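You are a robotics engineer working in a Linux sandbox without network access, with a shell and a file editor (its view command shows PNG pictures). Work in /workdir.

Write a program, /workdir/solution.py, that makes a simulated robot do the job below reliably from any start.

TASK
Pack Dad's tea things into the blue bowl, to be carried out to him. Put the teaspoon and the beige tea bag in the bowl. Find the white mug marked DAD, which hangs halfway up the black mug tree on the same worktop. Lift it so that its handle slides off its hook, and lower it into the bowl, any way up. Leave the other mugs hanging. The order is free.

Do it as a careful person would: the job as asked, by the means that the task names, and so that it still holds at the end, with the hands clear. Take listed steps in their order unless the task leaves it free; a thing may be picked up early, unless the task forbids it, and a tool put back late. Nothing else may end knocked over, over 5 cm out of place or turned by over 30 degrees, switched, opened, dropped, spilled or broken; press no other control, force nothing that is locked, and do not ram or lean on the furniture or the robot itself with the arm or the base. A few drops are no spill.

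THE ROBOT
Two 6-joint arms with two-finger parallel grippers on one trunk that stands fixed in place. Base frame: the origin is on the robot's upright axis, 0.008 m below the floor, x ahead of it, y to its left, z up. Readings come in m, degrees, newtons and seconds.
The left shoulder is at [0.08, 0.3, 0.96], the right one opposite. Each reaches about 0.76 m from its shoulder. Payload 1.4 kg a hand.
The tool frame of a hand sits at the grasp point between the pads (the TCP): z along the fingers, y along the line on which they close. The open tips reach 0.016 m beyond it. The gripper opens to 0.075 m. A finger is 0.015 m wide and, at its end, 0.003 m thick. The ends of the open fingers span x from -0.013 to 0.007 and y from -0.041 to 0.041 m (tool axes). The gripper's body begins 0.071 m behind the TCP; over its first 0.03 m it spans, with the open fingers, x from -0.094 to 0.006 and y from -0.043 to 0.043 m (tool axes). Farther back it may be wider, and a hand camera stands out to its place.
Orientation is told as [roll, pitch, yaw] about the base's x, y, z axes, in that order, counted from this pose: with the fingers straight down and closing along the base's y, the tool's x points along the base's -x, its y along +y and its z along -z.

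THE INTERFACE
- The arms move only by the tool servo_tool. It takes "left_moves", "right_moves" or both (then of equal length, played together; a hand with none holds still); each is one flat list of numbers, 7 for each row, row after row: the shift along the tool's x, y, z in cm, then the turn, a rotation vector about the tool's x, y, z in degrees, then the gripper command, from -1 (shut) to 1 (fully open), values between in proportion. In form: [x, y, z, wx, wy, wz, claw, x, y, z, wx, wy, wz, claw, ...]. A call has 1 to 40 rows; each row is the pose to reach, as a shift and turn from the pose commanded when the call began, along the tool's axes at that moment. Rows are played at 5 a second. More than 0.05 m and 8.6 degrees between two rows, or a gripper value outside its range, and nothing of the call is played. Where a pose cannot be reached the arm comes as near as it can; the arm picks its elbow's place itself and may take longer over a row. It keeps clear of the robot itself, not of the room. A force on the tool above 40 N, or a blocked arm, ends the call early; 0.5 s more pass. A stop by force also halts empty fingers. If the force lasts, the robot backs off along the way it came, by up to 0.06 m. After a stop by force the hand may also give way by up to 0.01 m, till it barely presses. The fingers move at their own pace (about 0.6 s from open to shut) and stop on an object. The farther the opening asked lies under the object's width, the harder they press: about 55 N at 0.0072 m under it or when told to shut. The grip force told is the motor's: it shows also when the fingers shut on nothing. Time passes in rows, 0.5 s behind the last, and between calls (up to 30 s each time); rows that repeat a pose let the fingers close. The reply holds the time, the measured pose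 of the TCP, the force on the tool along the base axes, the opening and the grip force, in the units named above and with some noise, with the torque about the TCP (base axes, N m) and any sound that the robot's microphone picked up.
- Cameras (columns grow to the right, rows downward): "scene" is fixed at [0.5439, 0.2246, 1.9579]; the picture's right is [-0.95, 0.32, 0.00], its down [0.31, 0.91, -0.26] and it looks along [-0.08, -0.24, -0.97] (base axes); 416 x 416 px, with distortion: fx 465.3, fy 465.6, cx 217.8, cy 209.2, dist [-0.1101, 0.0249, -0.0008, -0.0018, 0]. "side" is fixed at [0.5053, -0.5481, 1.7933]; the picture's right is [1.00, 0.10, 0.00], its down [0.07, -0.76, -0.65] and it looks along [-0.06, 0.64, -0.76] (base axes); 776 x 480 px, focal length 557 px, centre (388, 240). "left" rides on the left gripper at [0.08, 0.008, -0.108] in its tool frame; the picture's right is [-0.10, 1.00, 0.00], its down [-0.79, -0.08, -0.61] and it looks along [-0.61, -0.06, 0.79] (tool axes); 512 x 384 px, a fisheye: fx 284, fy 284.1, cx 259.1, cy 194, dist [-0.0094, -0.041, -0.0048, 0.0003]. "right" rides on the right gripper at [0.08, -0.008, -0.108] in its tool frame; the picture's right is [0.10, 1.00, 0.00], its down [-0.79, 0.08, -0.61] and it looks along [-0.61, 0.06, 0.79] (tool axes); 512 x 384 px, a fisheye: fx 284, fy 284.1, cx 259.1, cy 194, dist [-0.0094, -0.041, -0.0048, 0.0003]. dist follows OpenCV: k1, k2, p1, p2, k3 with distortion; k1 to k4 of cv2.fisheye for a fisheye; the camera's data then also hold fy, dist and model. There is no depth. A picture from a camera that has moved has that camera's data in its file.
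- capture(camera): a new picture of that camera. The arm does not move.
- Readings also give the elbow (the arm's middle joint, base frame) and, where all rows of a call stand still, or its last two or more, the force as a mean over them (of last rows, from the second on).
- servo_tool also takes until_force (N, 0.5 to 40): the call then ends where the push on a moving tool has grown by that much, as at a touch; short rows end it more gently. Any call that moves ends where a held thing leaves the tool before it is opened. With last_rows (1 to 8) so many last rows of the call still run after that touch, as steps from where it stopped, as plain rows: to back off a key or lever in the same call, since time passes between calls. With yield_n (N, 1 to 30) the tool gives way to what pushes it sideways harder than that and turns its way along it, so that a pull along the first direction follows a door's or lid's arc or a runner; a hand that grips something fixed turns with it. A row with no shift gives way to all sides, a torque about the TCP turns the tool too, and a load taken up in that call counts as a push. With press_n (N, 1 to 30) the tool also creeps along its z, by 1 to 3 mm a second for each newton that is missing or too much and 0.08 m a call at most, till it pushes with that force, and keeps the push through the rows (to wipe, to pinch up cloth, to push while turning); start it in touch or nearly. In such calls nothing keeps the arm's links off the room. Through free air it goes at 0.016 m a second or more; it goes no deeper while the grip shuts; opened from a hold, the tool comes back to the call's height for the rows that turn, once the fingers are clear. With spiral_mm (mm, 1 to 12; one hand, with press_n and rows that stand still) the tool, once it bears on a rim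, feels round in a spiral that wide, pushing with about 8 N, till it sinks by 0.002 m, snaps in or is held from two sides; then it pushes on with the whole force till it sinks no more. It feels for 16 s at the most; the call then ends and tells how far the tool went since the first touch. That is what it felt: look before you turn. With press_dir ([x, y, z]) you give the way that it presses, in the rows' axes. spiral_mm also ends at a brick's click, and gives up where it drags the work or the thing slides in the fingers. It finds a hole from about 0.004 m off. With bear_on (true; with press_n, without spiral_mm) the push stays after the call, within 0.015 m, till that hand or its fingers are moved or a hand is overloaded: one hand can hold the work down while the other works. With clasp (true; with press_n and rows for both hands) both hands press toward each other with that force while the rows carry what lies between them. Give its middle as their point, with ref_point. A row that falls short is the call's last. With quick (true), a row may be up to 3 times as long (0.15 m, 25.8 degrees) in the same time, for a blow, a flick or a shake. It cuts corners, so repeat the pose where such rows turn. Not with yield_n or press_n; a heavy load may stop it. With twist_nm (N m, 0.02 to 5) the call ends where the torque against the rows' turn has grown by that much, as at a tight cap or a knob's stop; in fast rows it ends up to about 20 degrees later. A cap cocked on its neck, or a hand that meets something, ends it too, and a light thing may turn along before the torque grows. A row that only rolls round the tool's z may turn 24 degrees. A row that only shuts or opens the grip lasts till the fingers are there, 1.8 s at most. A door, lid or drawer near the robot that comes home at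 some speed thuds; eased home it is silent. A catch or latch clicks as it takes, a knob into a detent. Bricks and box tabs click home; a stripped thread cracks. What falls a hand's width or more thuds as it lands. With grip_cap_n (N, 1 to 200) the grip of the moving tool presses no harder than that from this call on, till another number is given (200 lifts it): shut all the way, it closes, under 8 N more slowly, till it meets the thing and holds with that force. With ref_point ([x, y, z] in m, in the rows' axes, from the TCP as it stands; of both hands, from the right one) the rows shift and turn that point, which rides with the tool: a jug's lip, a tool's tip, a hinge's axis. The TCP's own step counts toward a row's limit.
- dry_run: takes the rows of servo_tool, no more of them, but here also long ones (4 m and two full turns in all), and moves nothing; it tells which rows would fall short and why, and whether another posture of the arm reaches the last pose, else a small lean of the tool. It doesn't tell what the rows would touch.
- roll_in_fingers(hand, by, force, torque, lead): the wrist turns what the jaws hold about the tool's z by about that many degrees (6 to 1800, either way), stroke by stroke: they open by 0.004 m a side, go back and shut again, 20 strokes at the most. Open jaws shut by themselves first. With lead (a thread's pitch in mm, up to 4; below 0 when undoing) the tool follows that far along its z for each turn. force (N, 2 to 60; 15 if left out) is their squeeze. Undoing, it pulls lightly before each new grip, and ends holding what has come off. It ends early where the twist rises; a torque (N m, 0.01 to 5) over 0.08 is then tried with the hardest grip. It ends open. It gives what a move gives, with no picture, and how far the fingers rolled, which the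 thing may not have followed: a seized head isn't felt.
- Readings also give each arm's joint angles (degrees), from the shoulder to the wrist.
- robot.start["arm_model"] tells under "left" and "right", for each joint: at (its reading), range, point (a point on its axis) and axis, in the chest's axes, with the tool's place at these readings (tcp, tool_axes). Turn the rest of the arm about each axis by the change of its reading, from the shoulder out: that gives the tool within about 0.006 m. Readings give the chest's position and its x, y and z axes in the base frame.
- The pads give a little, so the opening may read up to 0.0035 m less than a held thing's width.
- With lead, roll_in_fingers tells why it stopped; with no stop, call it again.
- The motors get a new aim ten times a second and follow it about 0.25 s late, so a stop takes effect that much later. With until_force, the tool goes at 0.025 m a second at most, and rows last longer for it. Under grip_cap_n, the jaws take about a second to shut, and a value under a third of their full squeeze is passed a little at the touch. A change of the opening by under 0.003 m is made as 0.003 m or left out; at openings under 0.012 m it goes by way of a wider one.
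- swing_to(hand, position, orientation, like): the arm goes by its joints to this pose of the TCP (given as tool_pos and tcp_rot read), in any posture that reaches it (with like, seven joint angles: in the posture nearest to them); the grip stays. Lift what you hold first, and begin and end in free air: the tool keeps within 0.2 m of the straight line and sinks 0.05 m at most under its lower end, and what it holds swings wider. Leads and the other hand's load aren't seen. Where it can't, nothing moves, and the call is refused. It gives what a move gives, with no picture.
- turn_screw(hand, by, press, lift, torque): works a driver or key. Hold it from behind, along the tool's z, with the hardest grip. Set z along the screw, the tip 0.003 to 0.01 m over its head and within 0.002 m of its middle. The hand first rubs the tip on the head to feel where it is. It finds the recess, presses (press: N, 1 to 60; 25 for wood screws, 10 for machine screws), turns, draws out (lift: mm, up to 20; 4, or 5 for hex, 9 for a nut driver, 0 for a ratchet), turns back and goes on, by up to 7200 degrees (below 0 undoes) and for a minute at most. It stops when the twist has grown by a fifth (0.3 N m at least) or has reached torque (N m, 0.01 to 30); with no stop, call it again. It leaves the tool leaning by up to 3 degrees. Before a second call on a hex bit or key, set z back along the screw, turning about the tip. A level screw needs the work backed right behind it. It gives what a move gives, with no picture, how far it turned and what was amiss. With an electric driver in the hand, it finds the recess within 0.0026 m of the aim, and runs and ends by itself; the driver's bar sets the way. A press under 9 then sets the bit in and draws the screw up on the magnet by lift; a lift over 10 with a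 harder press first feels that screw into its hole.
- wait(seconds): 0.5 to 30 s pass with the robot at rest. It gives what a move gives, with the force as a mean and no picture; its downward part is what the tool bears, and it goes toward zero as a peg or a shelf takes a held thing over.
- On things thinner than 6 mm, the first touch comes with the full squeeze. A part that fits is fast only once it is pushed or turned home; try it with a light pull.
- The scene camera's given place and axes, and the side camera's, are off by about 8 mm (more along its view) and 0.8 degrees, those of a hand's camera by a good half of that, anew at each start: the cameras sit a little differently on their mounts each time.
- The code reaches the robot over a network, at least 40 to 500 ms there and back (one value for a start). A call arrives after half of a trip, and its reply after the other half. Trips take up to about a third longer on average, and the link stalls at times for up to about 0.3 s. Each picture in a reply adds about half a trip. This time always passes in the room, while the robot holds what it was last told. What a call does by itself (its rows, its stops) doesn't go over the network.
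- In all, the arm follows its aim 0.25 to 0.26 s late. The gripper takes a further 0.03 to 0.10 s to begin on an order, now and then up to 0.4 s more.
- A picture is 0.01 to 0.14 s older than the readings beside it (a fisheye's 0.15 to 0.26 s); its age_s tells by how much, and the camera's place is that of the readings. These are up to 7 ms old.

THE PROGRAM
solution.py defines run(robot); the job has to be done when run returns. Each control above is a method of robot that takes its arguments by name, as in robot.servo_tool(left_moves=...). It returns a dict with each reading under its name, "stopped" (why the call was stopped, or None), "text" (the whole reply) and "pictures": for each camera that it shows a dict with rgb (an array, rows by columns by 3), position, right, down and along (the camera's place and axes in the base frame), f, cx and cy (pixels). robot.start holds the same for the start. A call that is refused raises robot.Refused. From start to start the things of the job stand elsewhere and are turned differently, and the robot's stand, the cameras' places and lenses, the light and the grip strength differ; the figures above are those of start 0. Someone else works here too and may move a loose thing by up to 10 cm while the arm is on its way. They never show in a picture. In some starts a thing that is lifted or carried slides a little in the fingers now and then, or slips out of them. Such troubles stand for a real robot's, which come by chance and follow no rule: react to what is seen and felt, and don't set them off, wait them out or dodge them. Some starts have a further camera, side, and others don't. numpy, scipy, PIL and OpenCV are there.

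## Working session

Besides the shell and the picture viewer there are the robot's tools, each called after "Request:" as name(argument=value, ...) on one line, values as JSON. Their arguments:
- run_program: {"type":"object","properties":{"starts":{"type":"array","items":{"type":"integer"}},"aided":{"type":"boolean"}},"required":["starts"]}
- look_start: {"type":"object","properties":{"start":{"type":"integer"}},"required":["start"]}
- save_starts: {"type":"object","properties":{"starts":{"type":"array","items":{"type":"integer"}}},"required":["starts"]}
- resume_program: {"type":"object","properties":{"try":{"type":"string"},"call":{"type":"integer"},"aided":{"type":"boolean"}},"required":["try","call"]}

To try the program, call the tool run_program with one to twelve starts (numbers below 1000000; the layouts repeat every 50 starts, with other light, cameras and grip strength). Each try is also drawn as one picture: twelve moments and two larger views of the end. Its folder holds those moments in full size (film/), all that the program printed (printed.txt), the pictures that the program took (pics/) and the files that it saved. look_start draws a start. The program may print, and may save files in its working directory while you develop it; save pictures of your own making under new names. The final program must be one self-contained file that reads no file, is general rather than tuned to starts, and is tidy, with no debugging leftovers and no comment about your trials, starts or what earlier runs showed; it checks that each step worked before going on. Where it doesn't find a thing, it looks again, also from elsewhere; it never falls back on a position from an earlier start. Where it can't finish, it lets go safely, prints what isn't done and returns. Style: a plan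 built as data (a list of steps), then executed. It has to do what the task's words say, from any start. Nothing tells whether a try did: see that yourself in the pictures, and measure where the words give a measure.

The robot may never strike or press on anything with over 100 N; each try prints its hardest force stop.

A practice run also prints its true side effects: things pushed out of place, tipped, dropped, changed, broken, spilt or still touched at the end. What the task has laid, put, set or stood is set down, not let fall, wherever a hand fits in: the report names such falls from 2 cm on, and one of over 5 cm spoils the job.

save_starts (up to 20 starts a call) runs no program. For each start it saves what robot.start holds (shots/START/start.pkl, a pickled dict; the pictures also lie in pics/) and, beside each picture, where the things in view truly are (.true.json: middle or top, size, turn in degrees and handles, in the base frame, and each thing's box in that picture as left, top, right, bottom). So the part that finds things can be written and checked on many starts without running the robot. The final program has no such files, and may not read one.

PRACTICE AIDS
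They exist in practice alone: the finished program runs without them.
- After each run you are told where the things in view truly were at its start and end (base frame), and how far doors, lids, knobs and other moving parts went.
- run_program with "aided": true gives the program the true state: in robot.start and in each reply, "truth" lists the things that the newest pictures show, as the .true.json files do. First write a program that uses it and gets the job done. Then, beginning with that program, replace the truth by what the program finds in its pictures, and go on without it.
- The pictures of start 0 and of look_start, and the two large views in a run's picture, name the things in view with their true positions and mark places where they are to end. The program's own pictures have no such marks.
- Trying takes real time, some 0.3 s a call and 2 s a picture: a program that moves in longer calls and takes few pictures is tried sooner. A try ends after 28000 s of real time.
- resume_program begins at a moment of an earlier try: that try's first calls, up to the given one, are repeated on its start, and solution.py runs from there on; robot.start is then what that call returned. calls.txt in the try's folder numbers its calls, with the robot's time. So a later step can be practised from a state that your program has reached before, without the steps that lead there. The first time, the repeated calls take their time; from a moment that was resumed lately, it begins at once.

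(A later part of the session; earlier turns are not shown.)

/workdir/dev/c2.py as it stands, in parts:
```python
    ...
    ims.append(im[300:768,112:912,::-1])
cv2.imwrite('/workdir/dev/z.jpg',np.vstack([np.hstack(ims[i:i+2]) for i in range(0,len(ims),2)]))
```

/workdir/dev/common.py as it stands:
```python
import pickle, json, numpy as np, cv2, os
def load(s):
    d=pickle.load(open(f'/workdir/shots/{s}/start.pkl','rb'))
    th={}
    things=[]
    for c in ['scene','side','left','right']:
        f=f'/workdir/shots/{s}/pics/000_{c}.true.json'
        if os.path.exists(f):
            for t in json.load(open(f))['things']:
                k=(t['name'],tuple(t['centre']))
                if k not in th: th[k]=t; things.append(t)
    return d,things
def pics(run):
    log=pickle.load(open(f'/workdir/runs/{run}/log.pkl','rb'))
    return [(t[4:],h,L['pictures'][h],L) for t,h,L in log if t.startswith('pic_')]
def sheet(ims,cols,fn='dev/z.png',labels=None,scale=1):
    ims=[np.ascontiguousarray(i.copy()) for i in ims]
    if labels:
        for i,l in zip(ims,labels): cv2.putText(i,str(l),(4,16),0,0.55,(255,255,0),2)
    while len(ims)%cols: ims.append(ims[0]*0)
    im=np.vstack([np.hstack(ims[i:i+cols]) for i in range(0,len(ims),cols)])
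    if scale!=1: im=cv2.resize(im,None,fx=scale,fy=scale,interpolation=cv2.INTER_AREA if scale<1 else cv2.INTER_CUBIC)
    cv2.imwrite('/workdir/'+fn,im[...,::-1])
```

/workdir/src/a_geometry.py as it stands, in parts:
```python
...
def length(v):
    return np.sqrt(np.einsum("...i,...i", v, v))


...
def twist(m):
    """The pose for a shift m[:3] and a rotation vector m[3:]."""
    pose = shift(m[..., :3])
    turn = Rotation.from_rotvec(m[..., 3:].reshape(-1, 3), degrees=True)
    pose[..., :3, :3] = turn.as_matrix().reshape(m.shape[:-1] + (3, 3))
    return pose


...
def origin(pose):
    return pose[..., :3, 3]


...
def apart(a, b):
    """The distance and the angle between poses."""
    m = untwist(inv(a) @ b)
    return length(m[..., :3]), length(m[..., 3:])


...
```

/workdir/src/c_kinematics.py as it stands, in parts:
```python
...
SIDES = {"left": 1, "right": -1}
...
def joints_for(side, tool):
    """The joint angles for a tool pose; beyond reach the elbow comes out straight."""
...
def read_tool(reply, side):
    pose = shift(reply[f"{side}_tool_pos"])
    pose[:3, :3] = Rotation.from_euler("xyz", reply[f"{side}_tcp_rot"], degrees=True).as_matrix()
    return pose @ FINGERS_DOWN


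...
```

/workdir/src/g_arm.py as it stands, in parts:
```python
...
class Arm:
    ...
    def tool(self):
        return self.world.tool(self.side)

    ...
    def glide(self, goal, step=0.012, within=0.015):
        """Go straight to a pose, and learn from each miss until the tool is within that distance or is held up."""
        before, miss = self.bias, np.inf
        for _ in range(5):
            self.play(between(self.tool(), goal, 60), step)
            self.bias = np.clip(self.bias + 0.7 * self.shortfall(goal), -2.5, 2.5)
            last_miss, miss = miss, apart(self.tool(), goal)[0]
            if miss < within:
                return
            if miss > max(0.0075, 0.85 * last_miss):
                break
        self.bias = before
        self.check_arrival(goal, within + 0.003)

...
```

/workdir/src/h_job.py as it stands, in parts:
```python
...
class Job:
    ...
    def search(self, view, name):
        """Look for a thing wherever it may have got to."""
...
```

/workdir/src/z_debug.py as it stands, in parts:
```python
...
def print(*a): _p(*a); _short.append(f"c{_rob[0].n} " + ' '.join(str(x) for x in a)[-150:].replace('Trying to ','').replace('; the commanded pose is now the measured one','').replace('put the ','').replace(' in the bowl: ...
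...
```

```bash
cd /workdir/dev && cat ../src/c_kinematics.py | sed -n 1,75p; cat > t_fr.py <<'E'
from lib import *
from multiprocessing import Pool
def one(d):
    if not os.path.exists(d+'/log.pkl'): return None
    st,log=pickle.load(open(d+'/log.pkl','rb'))
    out={}
    for side in SIDES:
        aim=read_tool(st,side); q0=joints_for(side,aim); rows=[]
        for n,(k,kw,L) in enumerate(log):
            if k!='servo_tool' or f'{side}_moves' not in kw: continue
            m=np.reshape(kw[f'{side}_moves'],(-1,7))[:,:6]/(100,100,100,1,1,1)
            aims=aim@twist(m); qa=joints_for(side,np.concatenate([aim[None],aims])); T=read_tool(L,side); q=joints_for(side,T)
            rows.append(dict(n=n+1,qa=qa,q0=q0,q=q,grip=L[side+'_gripper_force'],stopped=L['stopped'],w=L[side+'_width'],jaws='grip_cap_n' in kw))
            aim=T if L['stopped'] else aims[-1]; q0=q
        out[side]=rows
    return d.split('/')[-1],out
with Pool(2) as p: R=dict(r for r in p.map(one,sorted(glob.glob('/workdir/runs/02[2-7]*')+glob.glob('/workdir/runs/03[13]*'))) if r)
pickle.dump(R,open('fr.pkl','wb')); print(len(R))
E
python3 t_fr.py; grep -l "does not get to its place" ../runs/*/printed.txt
```

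```text
# -------------------------------------------------------------------------------- kinematics

SIDES = {"left": 1, "right": -1}
SHOULDER = np.array([0.06, 0.3, 0.96])
SHOULDER_OFFSET, UPPER_ARM, FOREARM, WRIST = 0.02, 0.264, 0.2523, 0.0739
WRIST_TO_TCP = np.array([0.044, 0, 0.1663])
JOINT_LOW = np.array([-140, -80, 12, -70, -82, -112])
JOINT_HIGH = np.array([140, 110, 155, 98, 82, 112])
FINGERS_DOWN = about(Y, 180)


def links(side, q):
    """The frames of shoulder, elbow, wrist pitch, wrist yaw and tool at the joint angles q."""
    q = np.moveaxis(q, -1, 0)
    shoulder = shift(SHOULDER * (1, SIDES[side], 1)) @ about(Z, q[0]) @ along(X, SHOULDER_OFFSET) @ about(Y, q[1])
    elbow = shoulder @ along(Z, UPPER_ARM) @ about(Y, q[2])
    pitch = elbow @ along(Z, FOREARM) @ about(Y, q[3])
    yaw = pitch @ along(Z, WRIST) @ about(X, q[4])
    return shoulder, elbow, pitch, yaw, yaw @ about(Z, q[5]) @ shift(WRIST_TO_TCP)


def joints_for(side, tool):
    """The joint angles for a tool pose; beyond reach the elbow comes out straight."""
    wrist = origin(tool @ shift(-WRIST_TO_TCP)) - SHOULDER * (1, SIDES[side], 1)
    bearing = np.arctan2(wrist[..., 1], wrist[..., 0])
    r = about(Z, -np.degrees(bearing)) @ tool
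    pitch = (np.arctan2(r[..., 0, 2], r[..., 2, 2]) + 1) % (2 * np.pi) - 1
    out = length(wrist[..., :2]) - SHOULDER_OFFSET - WRIST * np.sin(pitch)
    up = wrist[..., 2] - WRIST * np.cos(pitch)
    bend = np.arccos(np.clip((out**2 + up**2 - UPPER_ARM**2 - FOREARM**2) / (2 * UPPER_ARM * FOREARM), -1, 1))
    lift = np.arctan2(out, up) - np.arctan2(FOREARM * np.sin(bend), UPPER_ARM + FOREARM * np.cos(bend))
    yaw, roll = -np.arcsin(np.clip(r[..., 1, 2], -1, 1)), np.arctan2(r[..., 1, 0], r[..., 1, 1])
    return np.degrees(np.stack([bearing, lift, bend, pitch - lift - bend, yaw, roll], -1))


def joint_room(q):
    """How many degrees the joint nearest to a limit has left."""
    return np.minimum(q - JOINT_LOW, JOINT_HIGH - q).min(-1)


def read_tool(reply, side):
    pose = shift(reply[f"{side}_tool_pos"])
    pose[:3, :3] = Rotation.from_euler("xyz", reply[f"{side}_tcp_rot"], degrees=True).as_matrix()
    return pose @ FINGERS_DOWN


def balls(points, radius):
    return np.c_[points, np.broadcast_to(radius, len(points))]


def finger_balls(opening):
    one = np.vstack([FINGER_EDGE, [(-0.0068, 0.002, 0.012), (-0.012, 0.006, 0), (-0.02, 0.012, -0.024),
                                   (0.0067, 0.023, -0.05), (0.0067, 0.023, -0.07), (-0.05, 0, -0.04),
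                                   (-0.03, 0.02, -0.05), (-0.06, 0.022, -0.052), (-0.09, 0.023, -0.058)]]) + Y * opening / 2
    return balls(np.vstack([one, one * (1, -1, 1)]), 0)


HAND_BALLS = np.vstack([
    balls(block(np.linspace(-0.084, -0.004, 4), np.linspace(-0.035, 0.035, 4), (-0.073, -0.092)), 0.012),
    balls(block([-0.044], [0], (-0.12, -0.15, -0.18)), 0.034),
    balls(np.linspace((0, 0, -0.118), (0.06, 0, -0.118), 4), 0.012),
    balls([(0.083, 0, -0.113)], 0.022)])


def arm_balls(side, q, carried):
    """Balls (x, y, z, radius) that cover the arm, followed by those that ride on the tool."""
    shoulder, elbow, pitch, yaw, tool = links(side, q)
    parts = [(shoulder, balls(np.outer((0.09, 0.18, UPPER_ARM), Z), 0.055)),
             (elbow, balls(np.outer(np.linspace(0.05, FOREARM, 5), Z), 0.05)),
             (yaw, balls([(0, 0, -0.03), (0, 0, 0), (-0.045, 0, 0)], 0.038)),
             (tool, carried)]
    centres = np.concatenate([place(pose, part[:, :3]) for pose, part in parts], -2)
    return centres, np.concatenate([part[:, 3] for _, part in parts])


67
../runs/017_start12/printed.txt
../runs/022_start110/printed.txt
../runs/024_start135/printed.txt
../runs/025_start204/printed.txt
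../runs/031_start286/printed.txt
../runs/032_start322/printed.txt
../runs/033_start322/printed.txt
```

```bash
cd /workdir/dev && cat > t_fr2.py <<'E'
from lib import *
R=pickle.load(open('fr.pkl','rb'))
np.set_printoptions(precision=2)
tab=[]
for run,o in R.items():
    r=[x for x in o['left'] if not x['jaws'] and not x['stopped'] and x['grip']<48]
    line=[]
    for long in (1,0):
        S=[];E=[]
        for x in r:
            if long and len(x['qa'])<6: continue
            if not long and len(x['qa'])>4: continue
            d=x['qa'][-1]-x['qa'][-4] if long else x['q']-x['q0']
            S.append(np.where(np.abs(d)>(.6 if long else .25),np.sign(d),np.nan)); E.append(x['qa'][-1]-x['q'])
        S=np.array(S);E=np.array(E)
        line.append(np.nanmedian(S*E,0)[1:4]); line.append(np.nanstd(S*E,0)[1:4])
    tab.append(np.concatenate(line)); print(run,*line)
tab=np.array(tab); print(np.nanmean(tab,0),np.nanstd(tab,0))
E
python3 t_fr2.py 2>/dev/null | tail -28
python3 - <<'E'
import sys; sys.path.insert(0,'/workdir/dev')
from lib import *
np.set_printoptions(precision=2)
R=pickle.load(open('/workdir/dev/fr.pkl','rb'))
for x in R['033_start322']['left']:
    if x['n'] in (18,19,20,78,79,80,81,98,99,100): print(x['n'],len(x['qa']),'aim change',(x['qa'][-1]-x['qa'][0])[1:4],'aim-q0',(x['qa'][-1]-x['q0'])[1:4],'moved',(x['q']-x['q0'])[1:4],'trail',(x['qa'][-1]-x['q'])[1:4], x['q'][1:4])
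E
```

```text
026_start204 [0.72 0.62 0.45] [0.31 0.37 0.24] [0.51 0.46 0.56] [0.25 0.31 0.22]
026_start214 [0.56 0.58 0.7 ] [0.3  0.38 0.41] [0.04 0.99 0.55] [0.76 0.31 0.42]
027_start215 [0.62 0.58 0.61] [0.32 0.3  0.3 ] [ nan 0.47 0.44] [ nan 0.16 0.2 ]
027_start218 [0.59 0.63 0.71] [0.34 0.51 0.33] [0.29 0.43 0.45] [0.03 0.3  0.3 ]
027_start220 [0.7  0.41 0.67] [0.33 0.42 0.35] [0.33 0.39 0.8 ] [0.   0.71 0.66]
027_start221 [0.58 0.54 0.44] [0.41 0.44 0.36] [0.07 0.51 0.54] [0.48 0.64 0.42]
027_start223 [0.67 0.34 0.47] [0.33 0.32 0.31] [0.67 0.53 0.5 ] [0.   0.3  0.22]
027_start227 [0.76 0.53 0.41] [0.4  0.38 0.42] [0.71 0.41 0.34] [0.35 0.6  0.41]
027_start229 [0.41 0.17 0.5 ] [0.52 0.66 0.72] [0.78 0.92 0.88] [0.48 0.83 0.57]
027_start230 [0.65 0.59 0.53] [0.37 0.63 0.28] [0.29 0.25 0.25] [0.63 0.48 0.33]
027_start233 [0.44 0.44 0.46] [0.22 0.32 0.29] [0.56 0.41 0.21] [0.06 0.51 0.35]
027_start234 [0.5  0.43 0.46] [0.39 0.33 0.39] [0.35 1.21 1.06] [0.55 0.56 0.57]
027_start236 [0.49 0.42 0.44] [0.3  0.26 0.3 ] [ nan 0.15 0.08] [ nan 0.38 0.4 ]
027_start241 [0.68 0.45 0.47] [0.32 0.48 0.31] [0.31 0.51 0.56] [0.36 0.49 0.44]
031_start253 [0.72 0.55 0.47] [0.33 0.4  0.33] [0.64 0.59 0.55] [0.18 0.3  0.19]
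031_start260 [0.64 0.54 0.44] [0.31 0.38 0.31] [ nan 0.14 0.27] [ nan 0.25 0.17]
031_start267 [0.56 0.68 0.57] [0.32 0.33 0.35] [0.56 0.44 0.47] [0.15 0.32 0.37]
031_start268 [0.45 0.69 0.5 ] [0.37 0.61 0.41] [ nan 0.79 0.77] [ nan 0.27 0.17]
031_start274 [0.6  0.63 0.61] [0.25 0.46 0.52] [-0.18  0.88  0.88] [0.   0.36 0.42]
031_start281 [0.63 0.58 0.58] [0.41 0.5  0.38] [0.22 0.13 0.17] [0.28 0.48 0.48]
031_start285 [0.64 0.39 0.27] [0.31 0.33 0.36] [0.76 0.33 0.25] [0.43 0.48 0.44]
031_start286 [0.54 0.38 0.44] [0.31 0.28 0.24] [ nan 0.27 0.06] [ nan 0.4  0.21]
031_start288 [0.56 0.47 0.64] [0.44 0.56 0.44] [0.56 0.46 0.42] [0.05 0.63 0.51]
031_start290 [0.33 0.34 0.3 ] [0.44 0.63 0.43] [1.02 1.12 0.86] [0.31 0.83 0.57]
031_start292 [0.73 0.54 0.34] [0.28 0.37 0.25] [0.61 0.47 0.22] [0.16 0.68 0.45]
031_start294 [0.63 0.47 0.45] [0.43 0.5  0.34] [0.62 0.17 0.13] [0.31 0.21 0.1 ]
033_start322 [0.75 0.63 0.56] [0.41 0.73 0.48] [ 0.34 -0.26  0.14] [0.43 0.65 0.49]
[0.58 0.48 0.46 0.34 0.44 0.37 0.48 0.44 0.43 0.28 0.42 0.34] [0.11 0.11 0.11 0.08 0.12 0.1  0.34 0.35 0.28 0.3  0.3  0.19]
18 10 aim change [ 1.24  7.15 -8.13] aim-q0 [ 2.22  6.19 -7.43] moved [ 1.77  6.3  -7.36] trail [ 0.45 -0.11 -0.07] [41.39 42.51 70.91]
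19 3 aim change [-1.7  -1.17  0.82] aim-q0 [-1.25 -1.27  0.75] moved [-0.24 -1.53  1.15] trail [-1.01  0.26 -0.41] [41.14 40.98 72.06]
20 3 aim change [ 0.16  1.23 -1.06] aim-q0 [-0.85  1.48 -1.47] moved [-0.03  0.8  -0.87] trail [-0.82  0.68 -0.59] [41.12 41.78 71.19]
78 9 aim change [-3.59 -7.19 10.92] aim-q0 [-2.73 -7.77 11.42] moved [-2.64 -7.41 11.36] trail [-0.09 -0.36  0.06] [55.31 18.63 56.55]
79 3 aim change [ 1.68  0.91 -0.45] aim-q0 [ 1.59  0.55 -0.39] moved [ 0.67  1.76 -0.59] trail [ 0.92 -1.21  0.2 ] [55.97 20.39 55.96]
80 3 aim change [-0.2   1.53 -0.22] aim-q0 [ 0.72  0.31 -0.02] moved [0.93 0.46 0.22] trail [-0.21 -0.14 -0.24] [56.91 20.85 56.18]
81 6 aim change [ 0. -0.  0.] aim-q0 [-0.21 -0.14 -0.24] moved [ 0.1  -0.18  0.13] trail [-0.31  0.04 -0.36] [57.01 20.66 56.31]
98 9 aim change [ 4.03  0.14 -4.15] aim-q0 [ 4.8  -0.7  -4.11] moved [ 3.98 -0.64 -3.6 ] trail [ 0.82 -0.06 -0.51] [45.75 38.97 52.03]
99 3 aim change [ 0.15  1.1  -0.03] aim-q0 [ 0.97  1.04 -0.53] moved [ 0.55  1.   -0.55] trail [0.42 0.04 0.02] [46.3  39.97 51.47]
100 4 aim change [-1.81 -1.14  0.86] aim-q0 [-1.38 -1.1   0.89] moved [-0.55 -0.16  0.51] trail [-0.83 -0.94  0.38] [45.75 39.81 51.98]
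```

```bash
cd /workdir/dev && cat > t_fr3.py <<'E'
import re,glob,numpy as np
pat=re.compile(r'c(\d+) ([lr]) n(\d+) at \[(.*?)\] miss \[(.*?)\] (\S+) b \[(.*?)\].* g (\d+)')
P=[];seqs=[]
for d in sorted(glob.glob('/workdir/runs/02[2-7]*')+glob.glob('/workdir/runs/03[13]*')):
    if d.endswith(('110','204')): continue
    L=[]
    for l in open(d+'/detail.txt'):
        m=pat.search(l)
        if m: L.append((int(m[1]),m[2],int(m[3]),np.array(m[4].split(),float)*1000,np.array(m[5].split(),float)))
    cur=None
    for a,b,c in zip(L,L[1:],L[2:]):
        if c[0]==b[0]+1 and a[1]==b[1]==c[1] and 1<c[2]<=5 and np.linalg.norm(b[3]+b[4]-c[3]-c[4])<1.8 and np.linalg.norm(b[4])>=2:
            went=np.sign(b[3][2]-a[3][2]); P.append((went*np.sign(b[4][2]),b[4][2],c[4][2],c[2]))
            if cur is None: cur=[d[-12:],b[0],int(b[3][2]-a[3][2]),[int(b[4][2])]]; seqs.append(cur)
            cur[3].append(int(c[4][2]))
        else: cur=None
P=np.array(P)
for k,nm in((1,'short'),(-1,'overshoot')):
    for lo,hi in((2,3),(4,5),(6,20)):
        s=P[(P[:,0]==k)&(abs(P[:,1])>=lo)&(abs(P[:,1])<=hi)]; r=s[:,2]*np.sign(s[:,1])
        print(nm,lo,hi,len(s),'next mean %.1f sd %.1f'%(r.mean(),r.std()))
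print(len(seqs),np.bincount([len(s[3]) for s in seqs]))
for s in seqs:
    if len(s[3])>=4 or max(map(abs,s[3][1:]))>=7: print(*s)
E
python3 t_fr3.py
```

```text
short 2 3 27 next mean 0.2 sd 1.4
short 4 5 23 next mean -0.3 sd 3.7
short 6 20 20 next mean 3.4 sd 5.5
overshoot 2 3 111 next mean 0.9 sd 2.1
overshoot 4 5 87 next mean 1.0 sd 2.6
overshoot 6 20 26 next mean -0.7 sd 5.7
234 [  0   0 160  52  16   2   3   1]
022_start124 71 -43 [7, 8, -2]
022_start138 93 -32 [-5, -5, -4, 0]
022_start149 52 -38 [3, -6, 6, -5, 5, -1]
023_start139 66 -42 [4, 4, 4, 2]
024_start122 46 -27 [-4, 5, 3, -1]
024_start122 62 40 [4, 5, 6, -3]
024_start123 32 -45 [6, 6, -3, 0]
024_start123 72 -31 [-9, -7, -7, -6, -5, -5, -4]
024_start135 59 36 [8, 1, 21, 19, 20, 18]
024_start140 47 -41 [6, -7, 2]
024_start140 87 -41 [2, -4, 4, 2]
024_start142 68 -42 [3, 6, -3, 2]
025_start208 63 -56 [5, 4, 3, 1]
025_start209 32 -41 [3, 3, -3, 1]
025_start209 66 -54 [4, 4, 3, 1]
025_start211 63 -53 [5, 5, 3, -1]
027_start215 78 -54 [4, 3, 3, -1]
027_start227 61 30 [11, -6, 6, -1]
027_start227 69 -51 [3, -6, 4, -1]
027_start236 46 -21 [-7, -7, -6, -6, -6, -6]
031_start267 112 -55 [4, 3, 4, 1]
031_start286 46 -19 [-9, -9]
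031_start290 33 -37 [8, 4, 4, 3, 0]
031_start290 99 -4 [5, 4, -5, -2, 2]
031_start292 33 -40 [5, -6, 6, -2]
033_start322 78 51 [-6, 11]
033_start322 98 -28 [-4, 7, 2]
```

```bash
cd /workdir && python3 - <<'E'
p='src/g_arm.py'; s=open(p).read()
a='''        before, miss = self.bias, np.inf
'''
b='''        before, miss = self.bias, np.zeros(3)
'''
assert s.count(a)==1; s=s.replace(a,b)
a='''            last_miss, miss = miss, apart(self.tool(), goal)[0]
            if miss < within:
                return
            if miss > max(0.0075, 0.85 * last_miss):
                break
'''
b='''            last_miss, miss = miss, origin(goal) - origin(self.tool())
            if length(miss) < within:
                return
            if length(miss) > 0.0075 and miss @ last_miss > 0.85 * last_miss @ last_miss:
                break
'''
assert s.count(a)==1; s=s.replace(a,b)
open(p,'w').write(s)
import cv2,glob,numpy as np
ims=[]
for n in (43,47,62,79,88,98,106,110,116,129,139,144):
    f=glob.glob(f'runs/032_start322/pics/{n:03d}_*.png')
    if not f: print('none',n); continue
    im=cv2.resize(cv2.imread(f[0]),(480,360)); im=(255*(im/255.)**.7).astype('uint8'); cv2.putText(im,f[0][-13:],(4,350),0,.6,(0,255,255),2); ims.append(im)
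print(sorted(x.split('/')[-1] for x in glob.glob('runs/032_start322/pics/*.png')))
while len(ims)%4: ims.append(ims[0]*0)
cv2.imwrite('dev/z.jpg',np.vstack([np.hstack(ims[i:i+4]) for i in range(0,len(ims),4)]))
E
```

```text
none 43
none 79
none 88
none 98
none 106
none 110
none 116
none 129
none 139
none 144
['000_left.png', '000_right.png', '000_scene.png', '000_side.png', '001_scene.png', '004_left.png', '007_right.png', '010_left.png', '015_right.png', '018_scene.png', '019_scene.png', '022_left.png', '024_left.png', '027_left.png', '039_scene.png', '041_left.png', '047_left.png', '055_scene.png', '056_scene.png', '057_scene.png', '060_right.png', '062_right.png', '073_scene.png', '076_left.png', '078_left.png', '082_left.png', '102_scene.png', '104_left.png', '107_left.png', '112_left.png', '124_scene.png', '126_left.png', '128_left.png', '133_left.png', '138_scene.png', '140_left.png', '142_left.png', '145_left.png', '159_left.png', '163_left.png', '164_scene.png', '166_left.png', '169_left.png', '175_scene.png', '176_scene.png', '177_scene.png', '179_left.png', '181_left.png', '183_left.png', '193_scene.png', '195_left.png', '197_left.png', '199_left.png', '206_left.png', '208_left.png', '210_left.png', '211_scene.png', '213_left.png', '217_left.png', '233_scene.png', '234_scene.png', '235_scene.png']
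```

```bash
cd /workdir && python3 - <<'E'
import cv2,glob,numpy as np
ims=[]
for n in (57,62,82,102,112,124,133,145,159,163,169,175):
    f=glob.glob(f'runs/032_start322/pics/{n:03d}_*.png')
    im=cv2.imread(f[0])
    if 'scene' in f[0]: im=im[130:310,30:270]
    im=cv2.resize(im,(480,360),interpolation=cv2.INTER_CUBIC); im=(255*(im/255.)**.7).astype('uint8'); cv2.putText(im,f[0][-13:],(4,350),0,.6,(0,255,255),2); ims.append(im)
cv2.imwrite('dev/z.jpg',np.vstack([np.hstack(ims[i:i+4]) for i in range(0,len(ims),4)]))
E
```

```text
(no output)
```

View /workdir/dev/z.jpg

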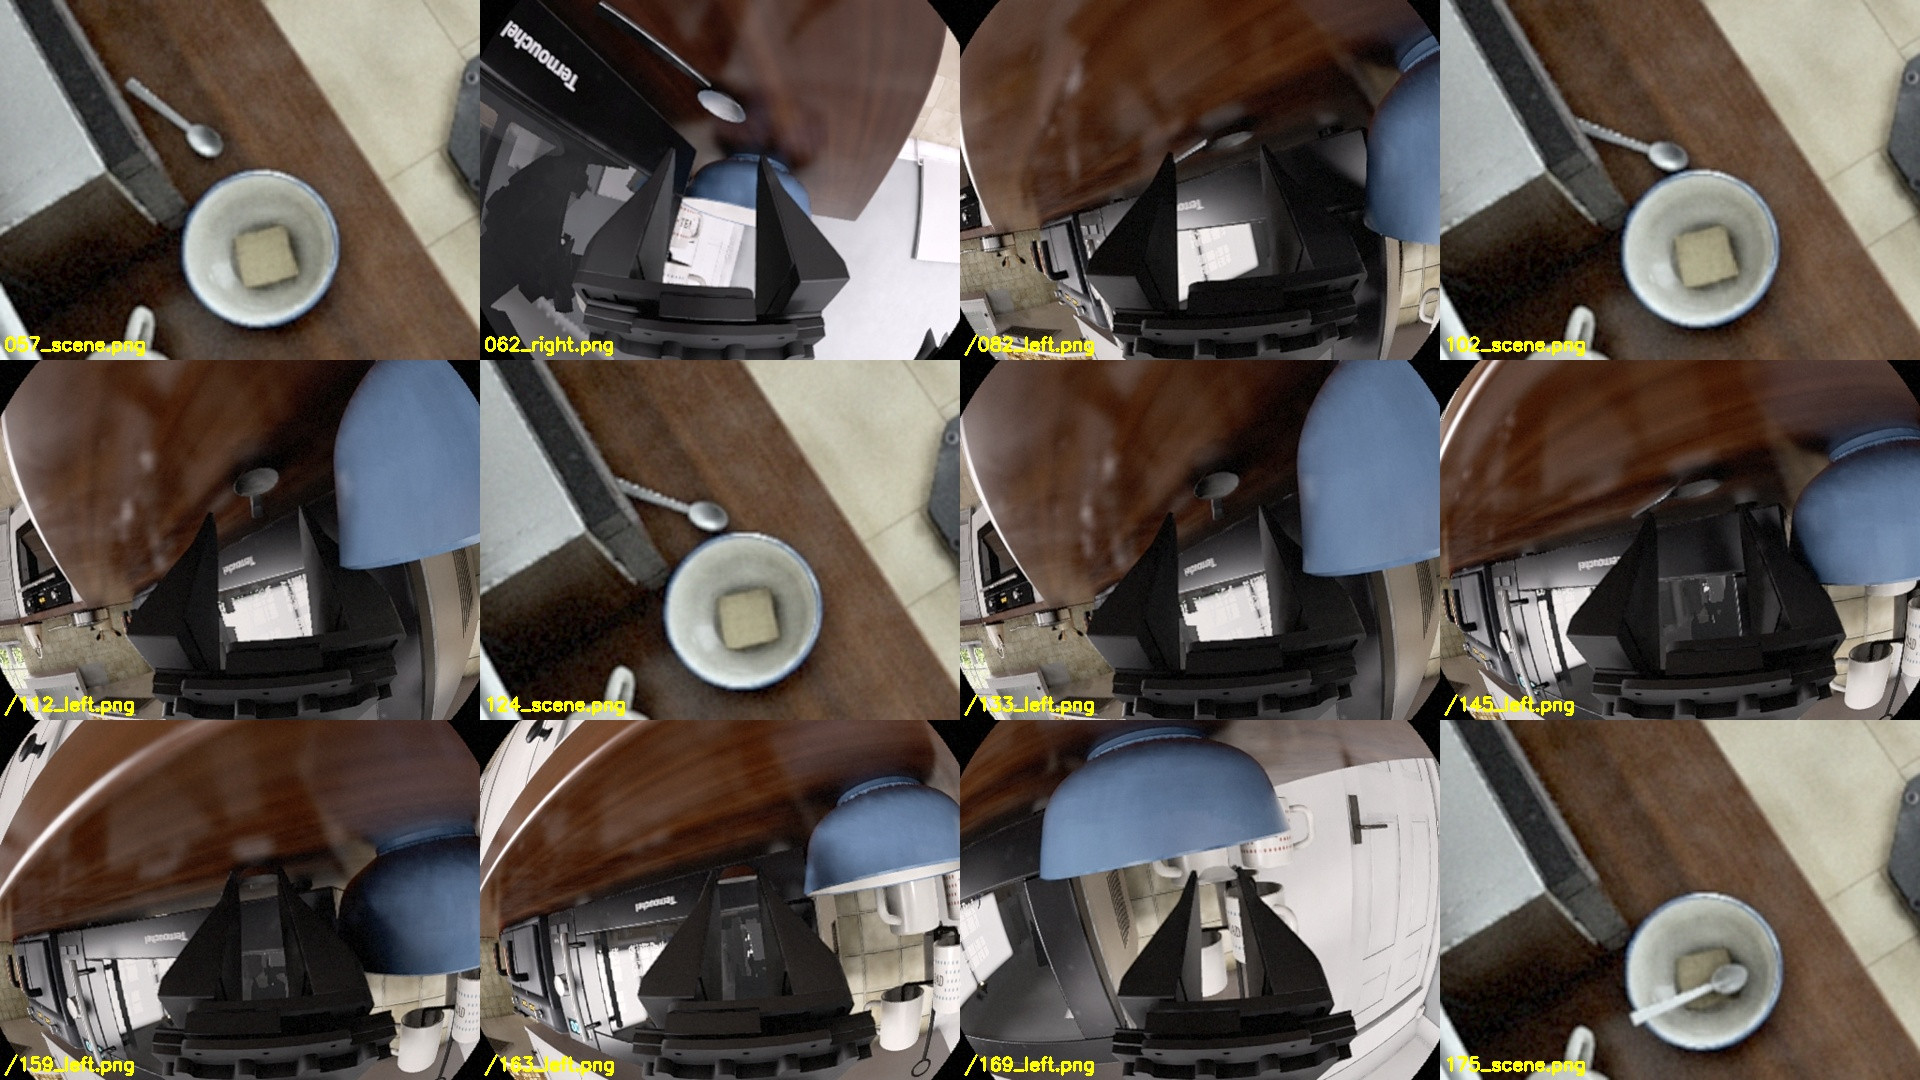

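```bash
cd /workdir && ./mk final && diff solution.py dev/final_032.py
```

```text
1147c1147
<         before, miss = self.bias, np.zeros(3)
---
>         before, miss = self.bias, np.inf
1151,1152c1151,1152
<             last_miss, miss = miss, origin(goal) - origin(self.tool())
<             if length(miss) < within:
---
>             last_miss, miss = miss, apart(self.tool(), goal)[0]
>             if miss < within:
1154c1154
<             if length(miss) > 0.0075 and miss @ last_miss > 0.85 * last_miss @ last_miss:
---
>             if miss > max(0.0075, 0.85 * last_miss):
```

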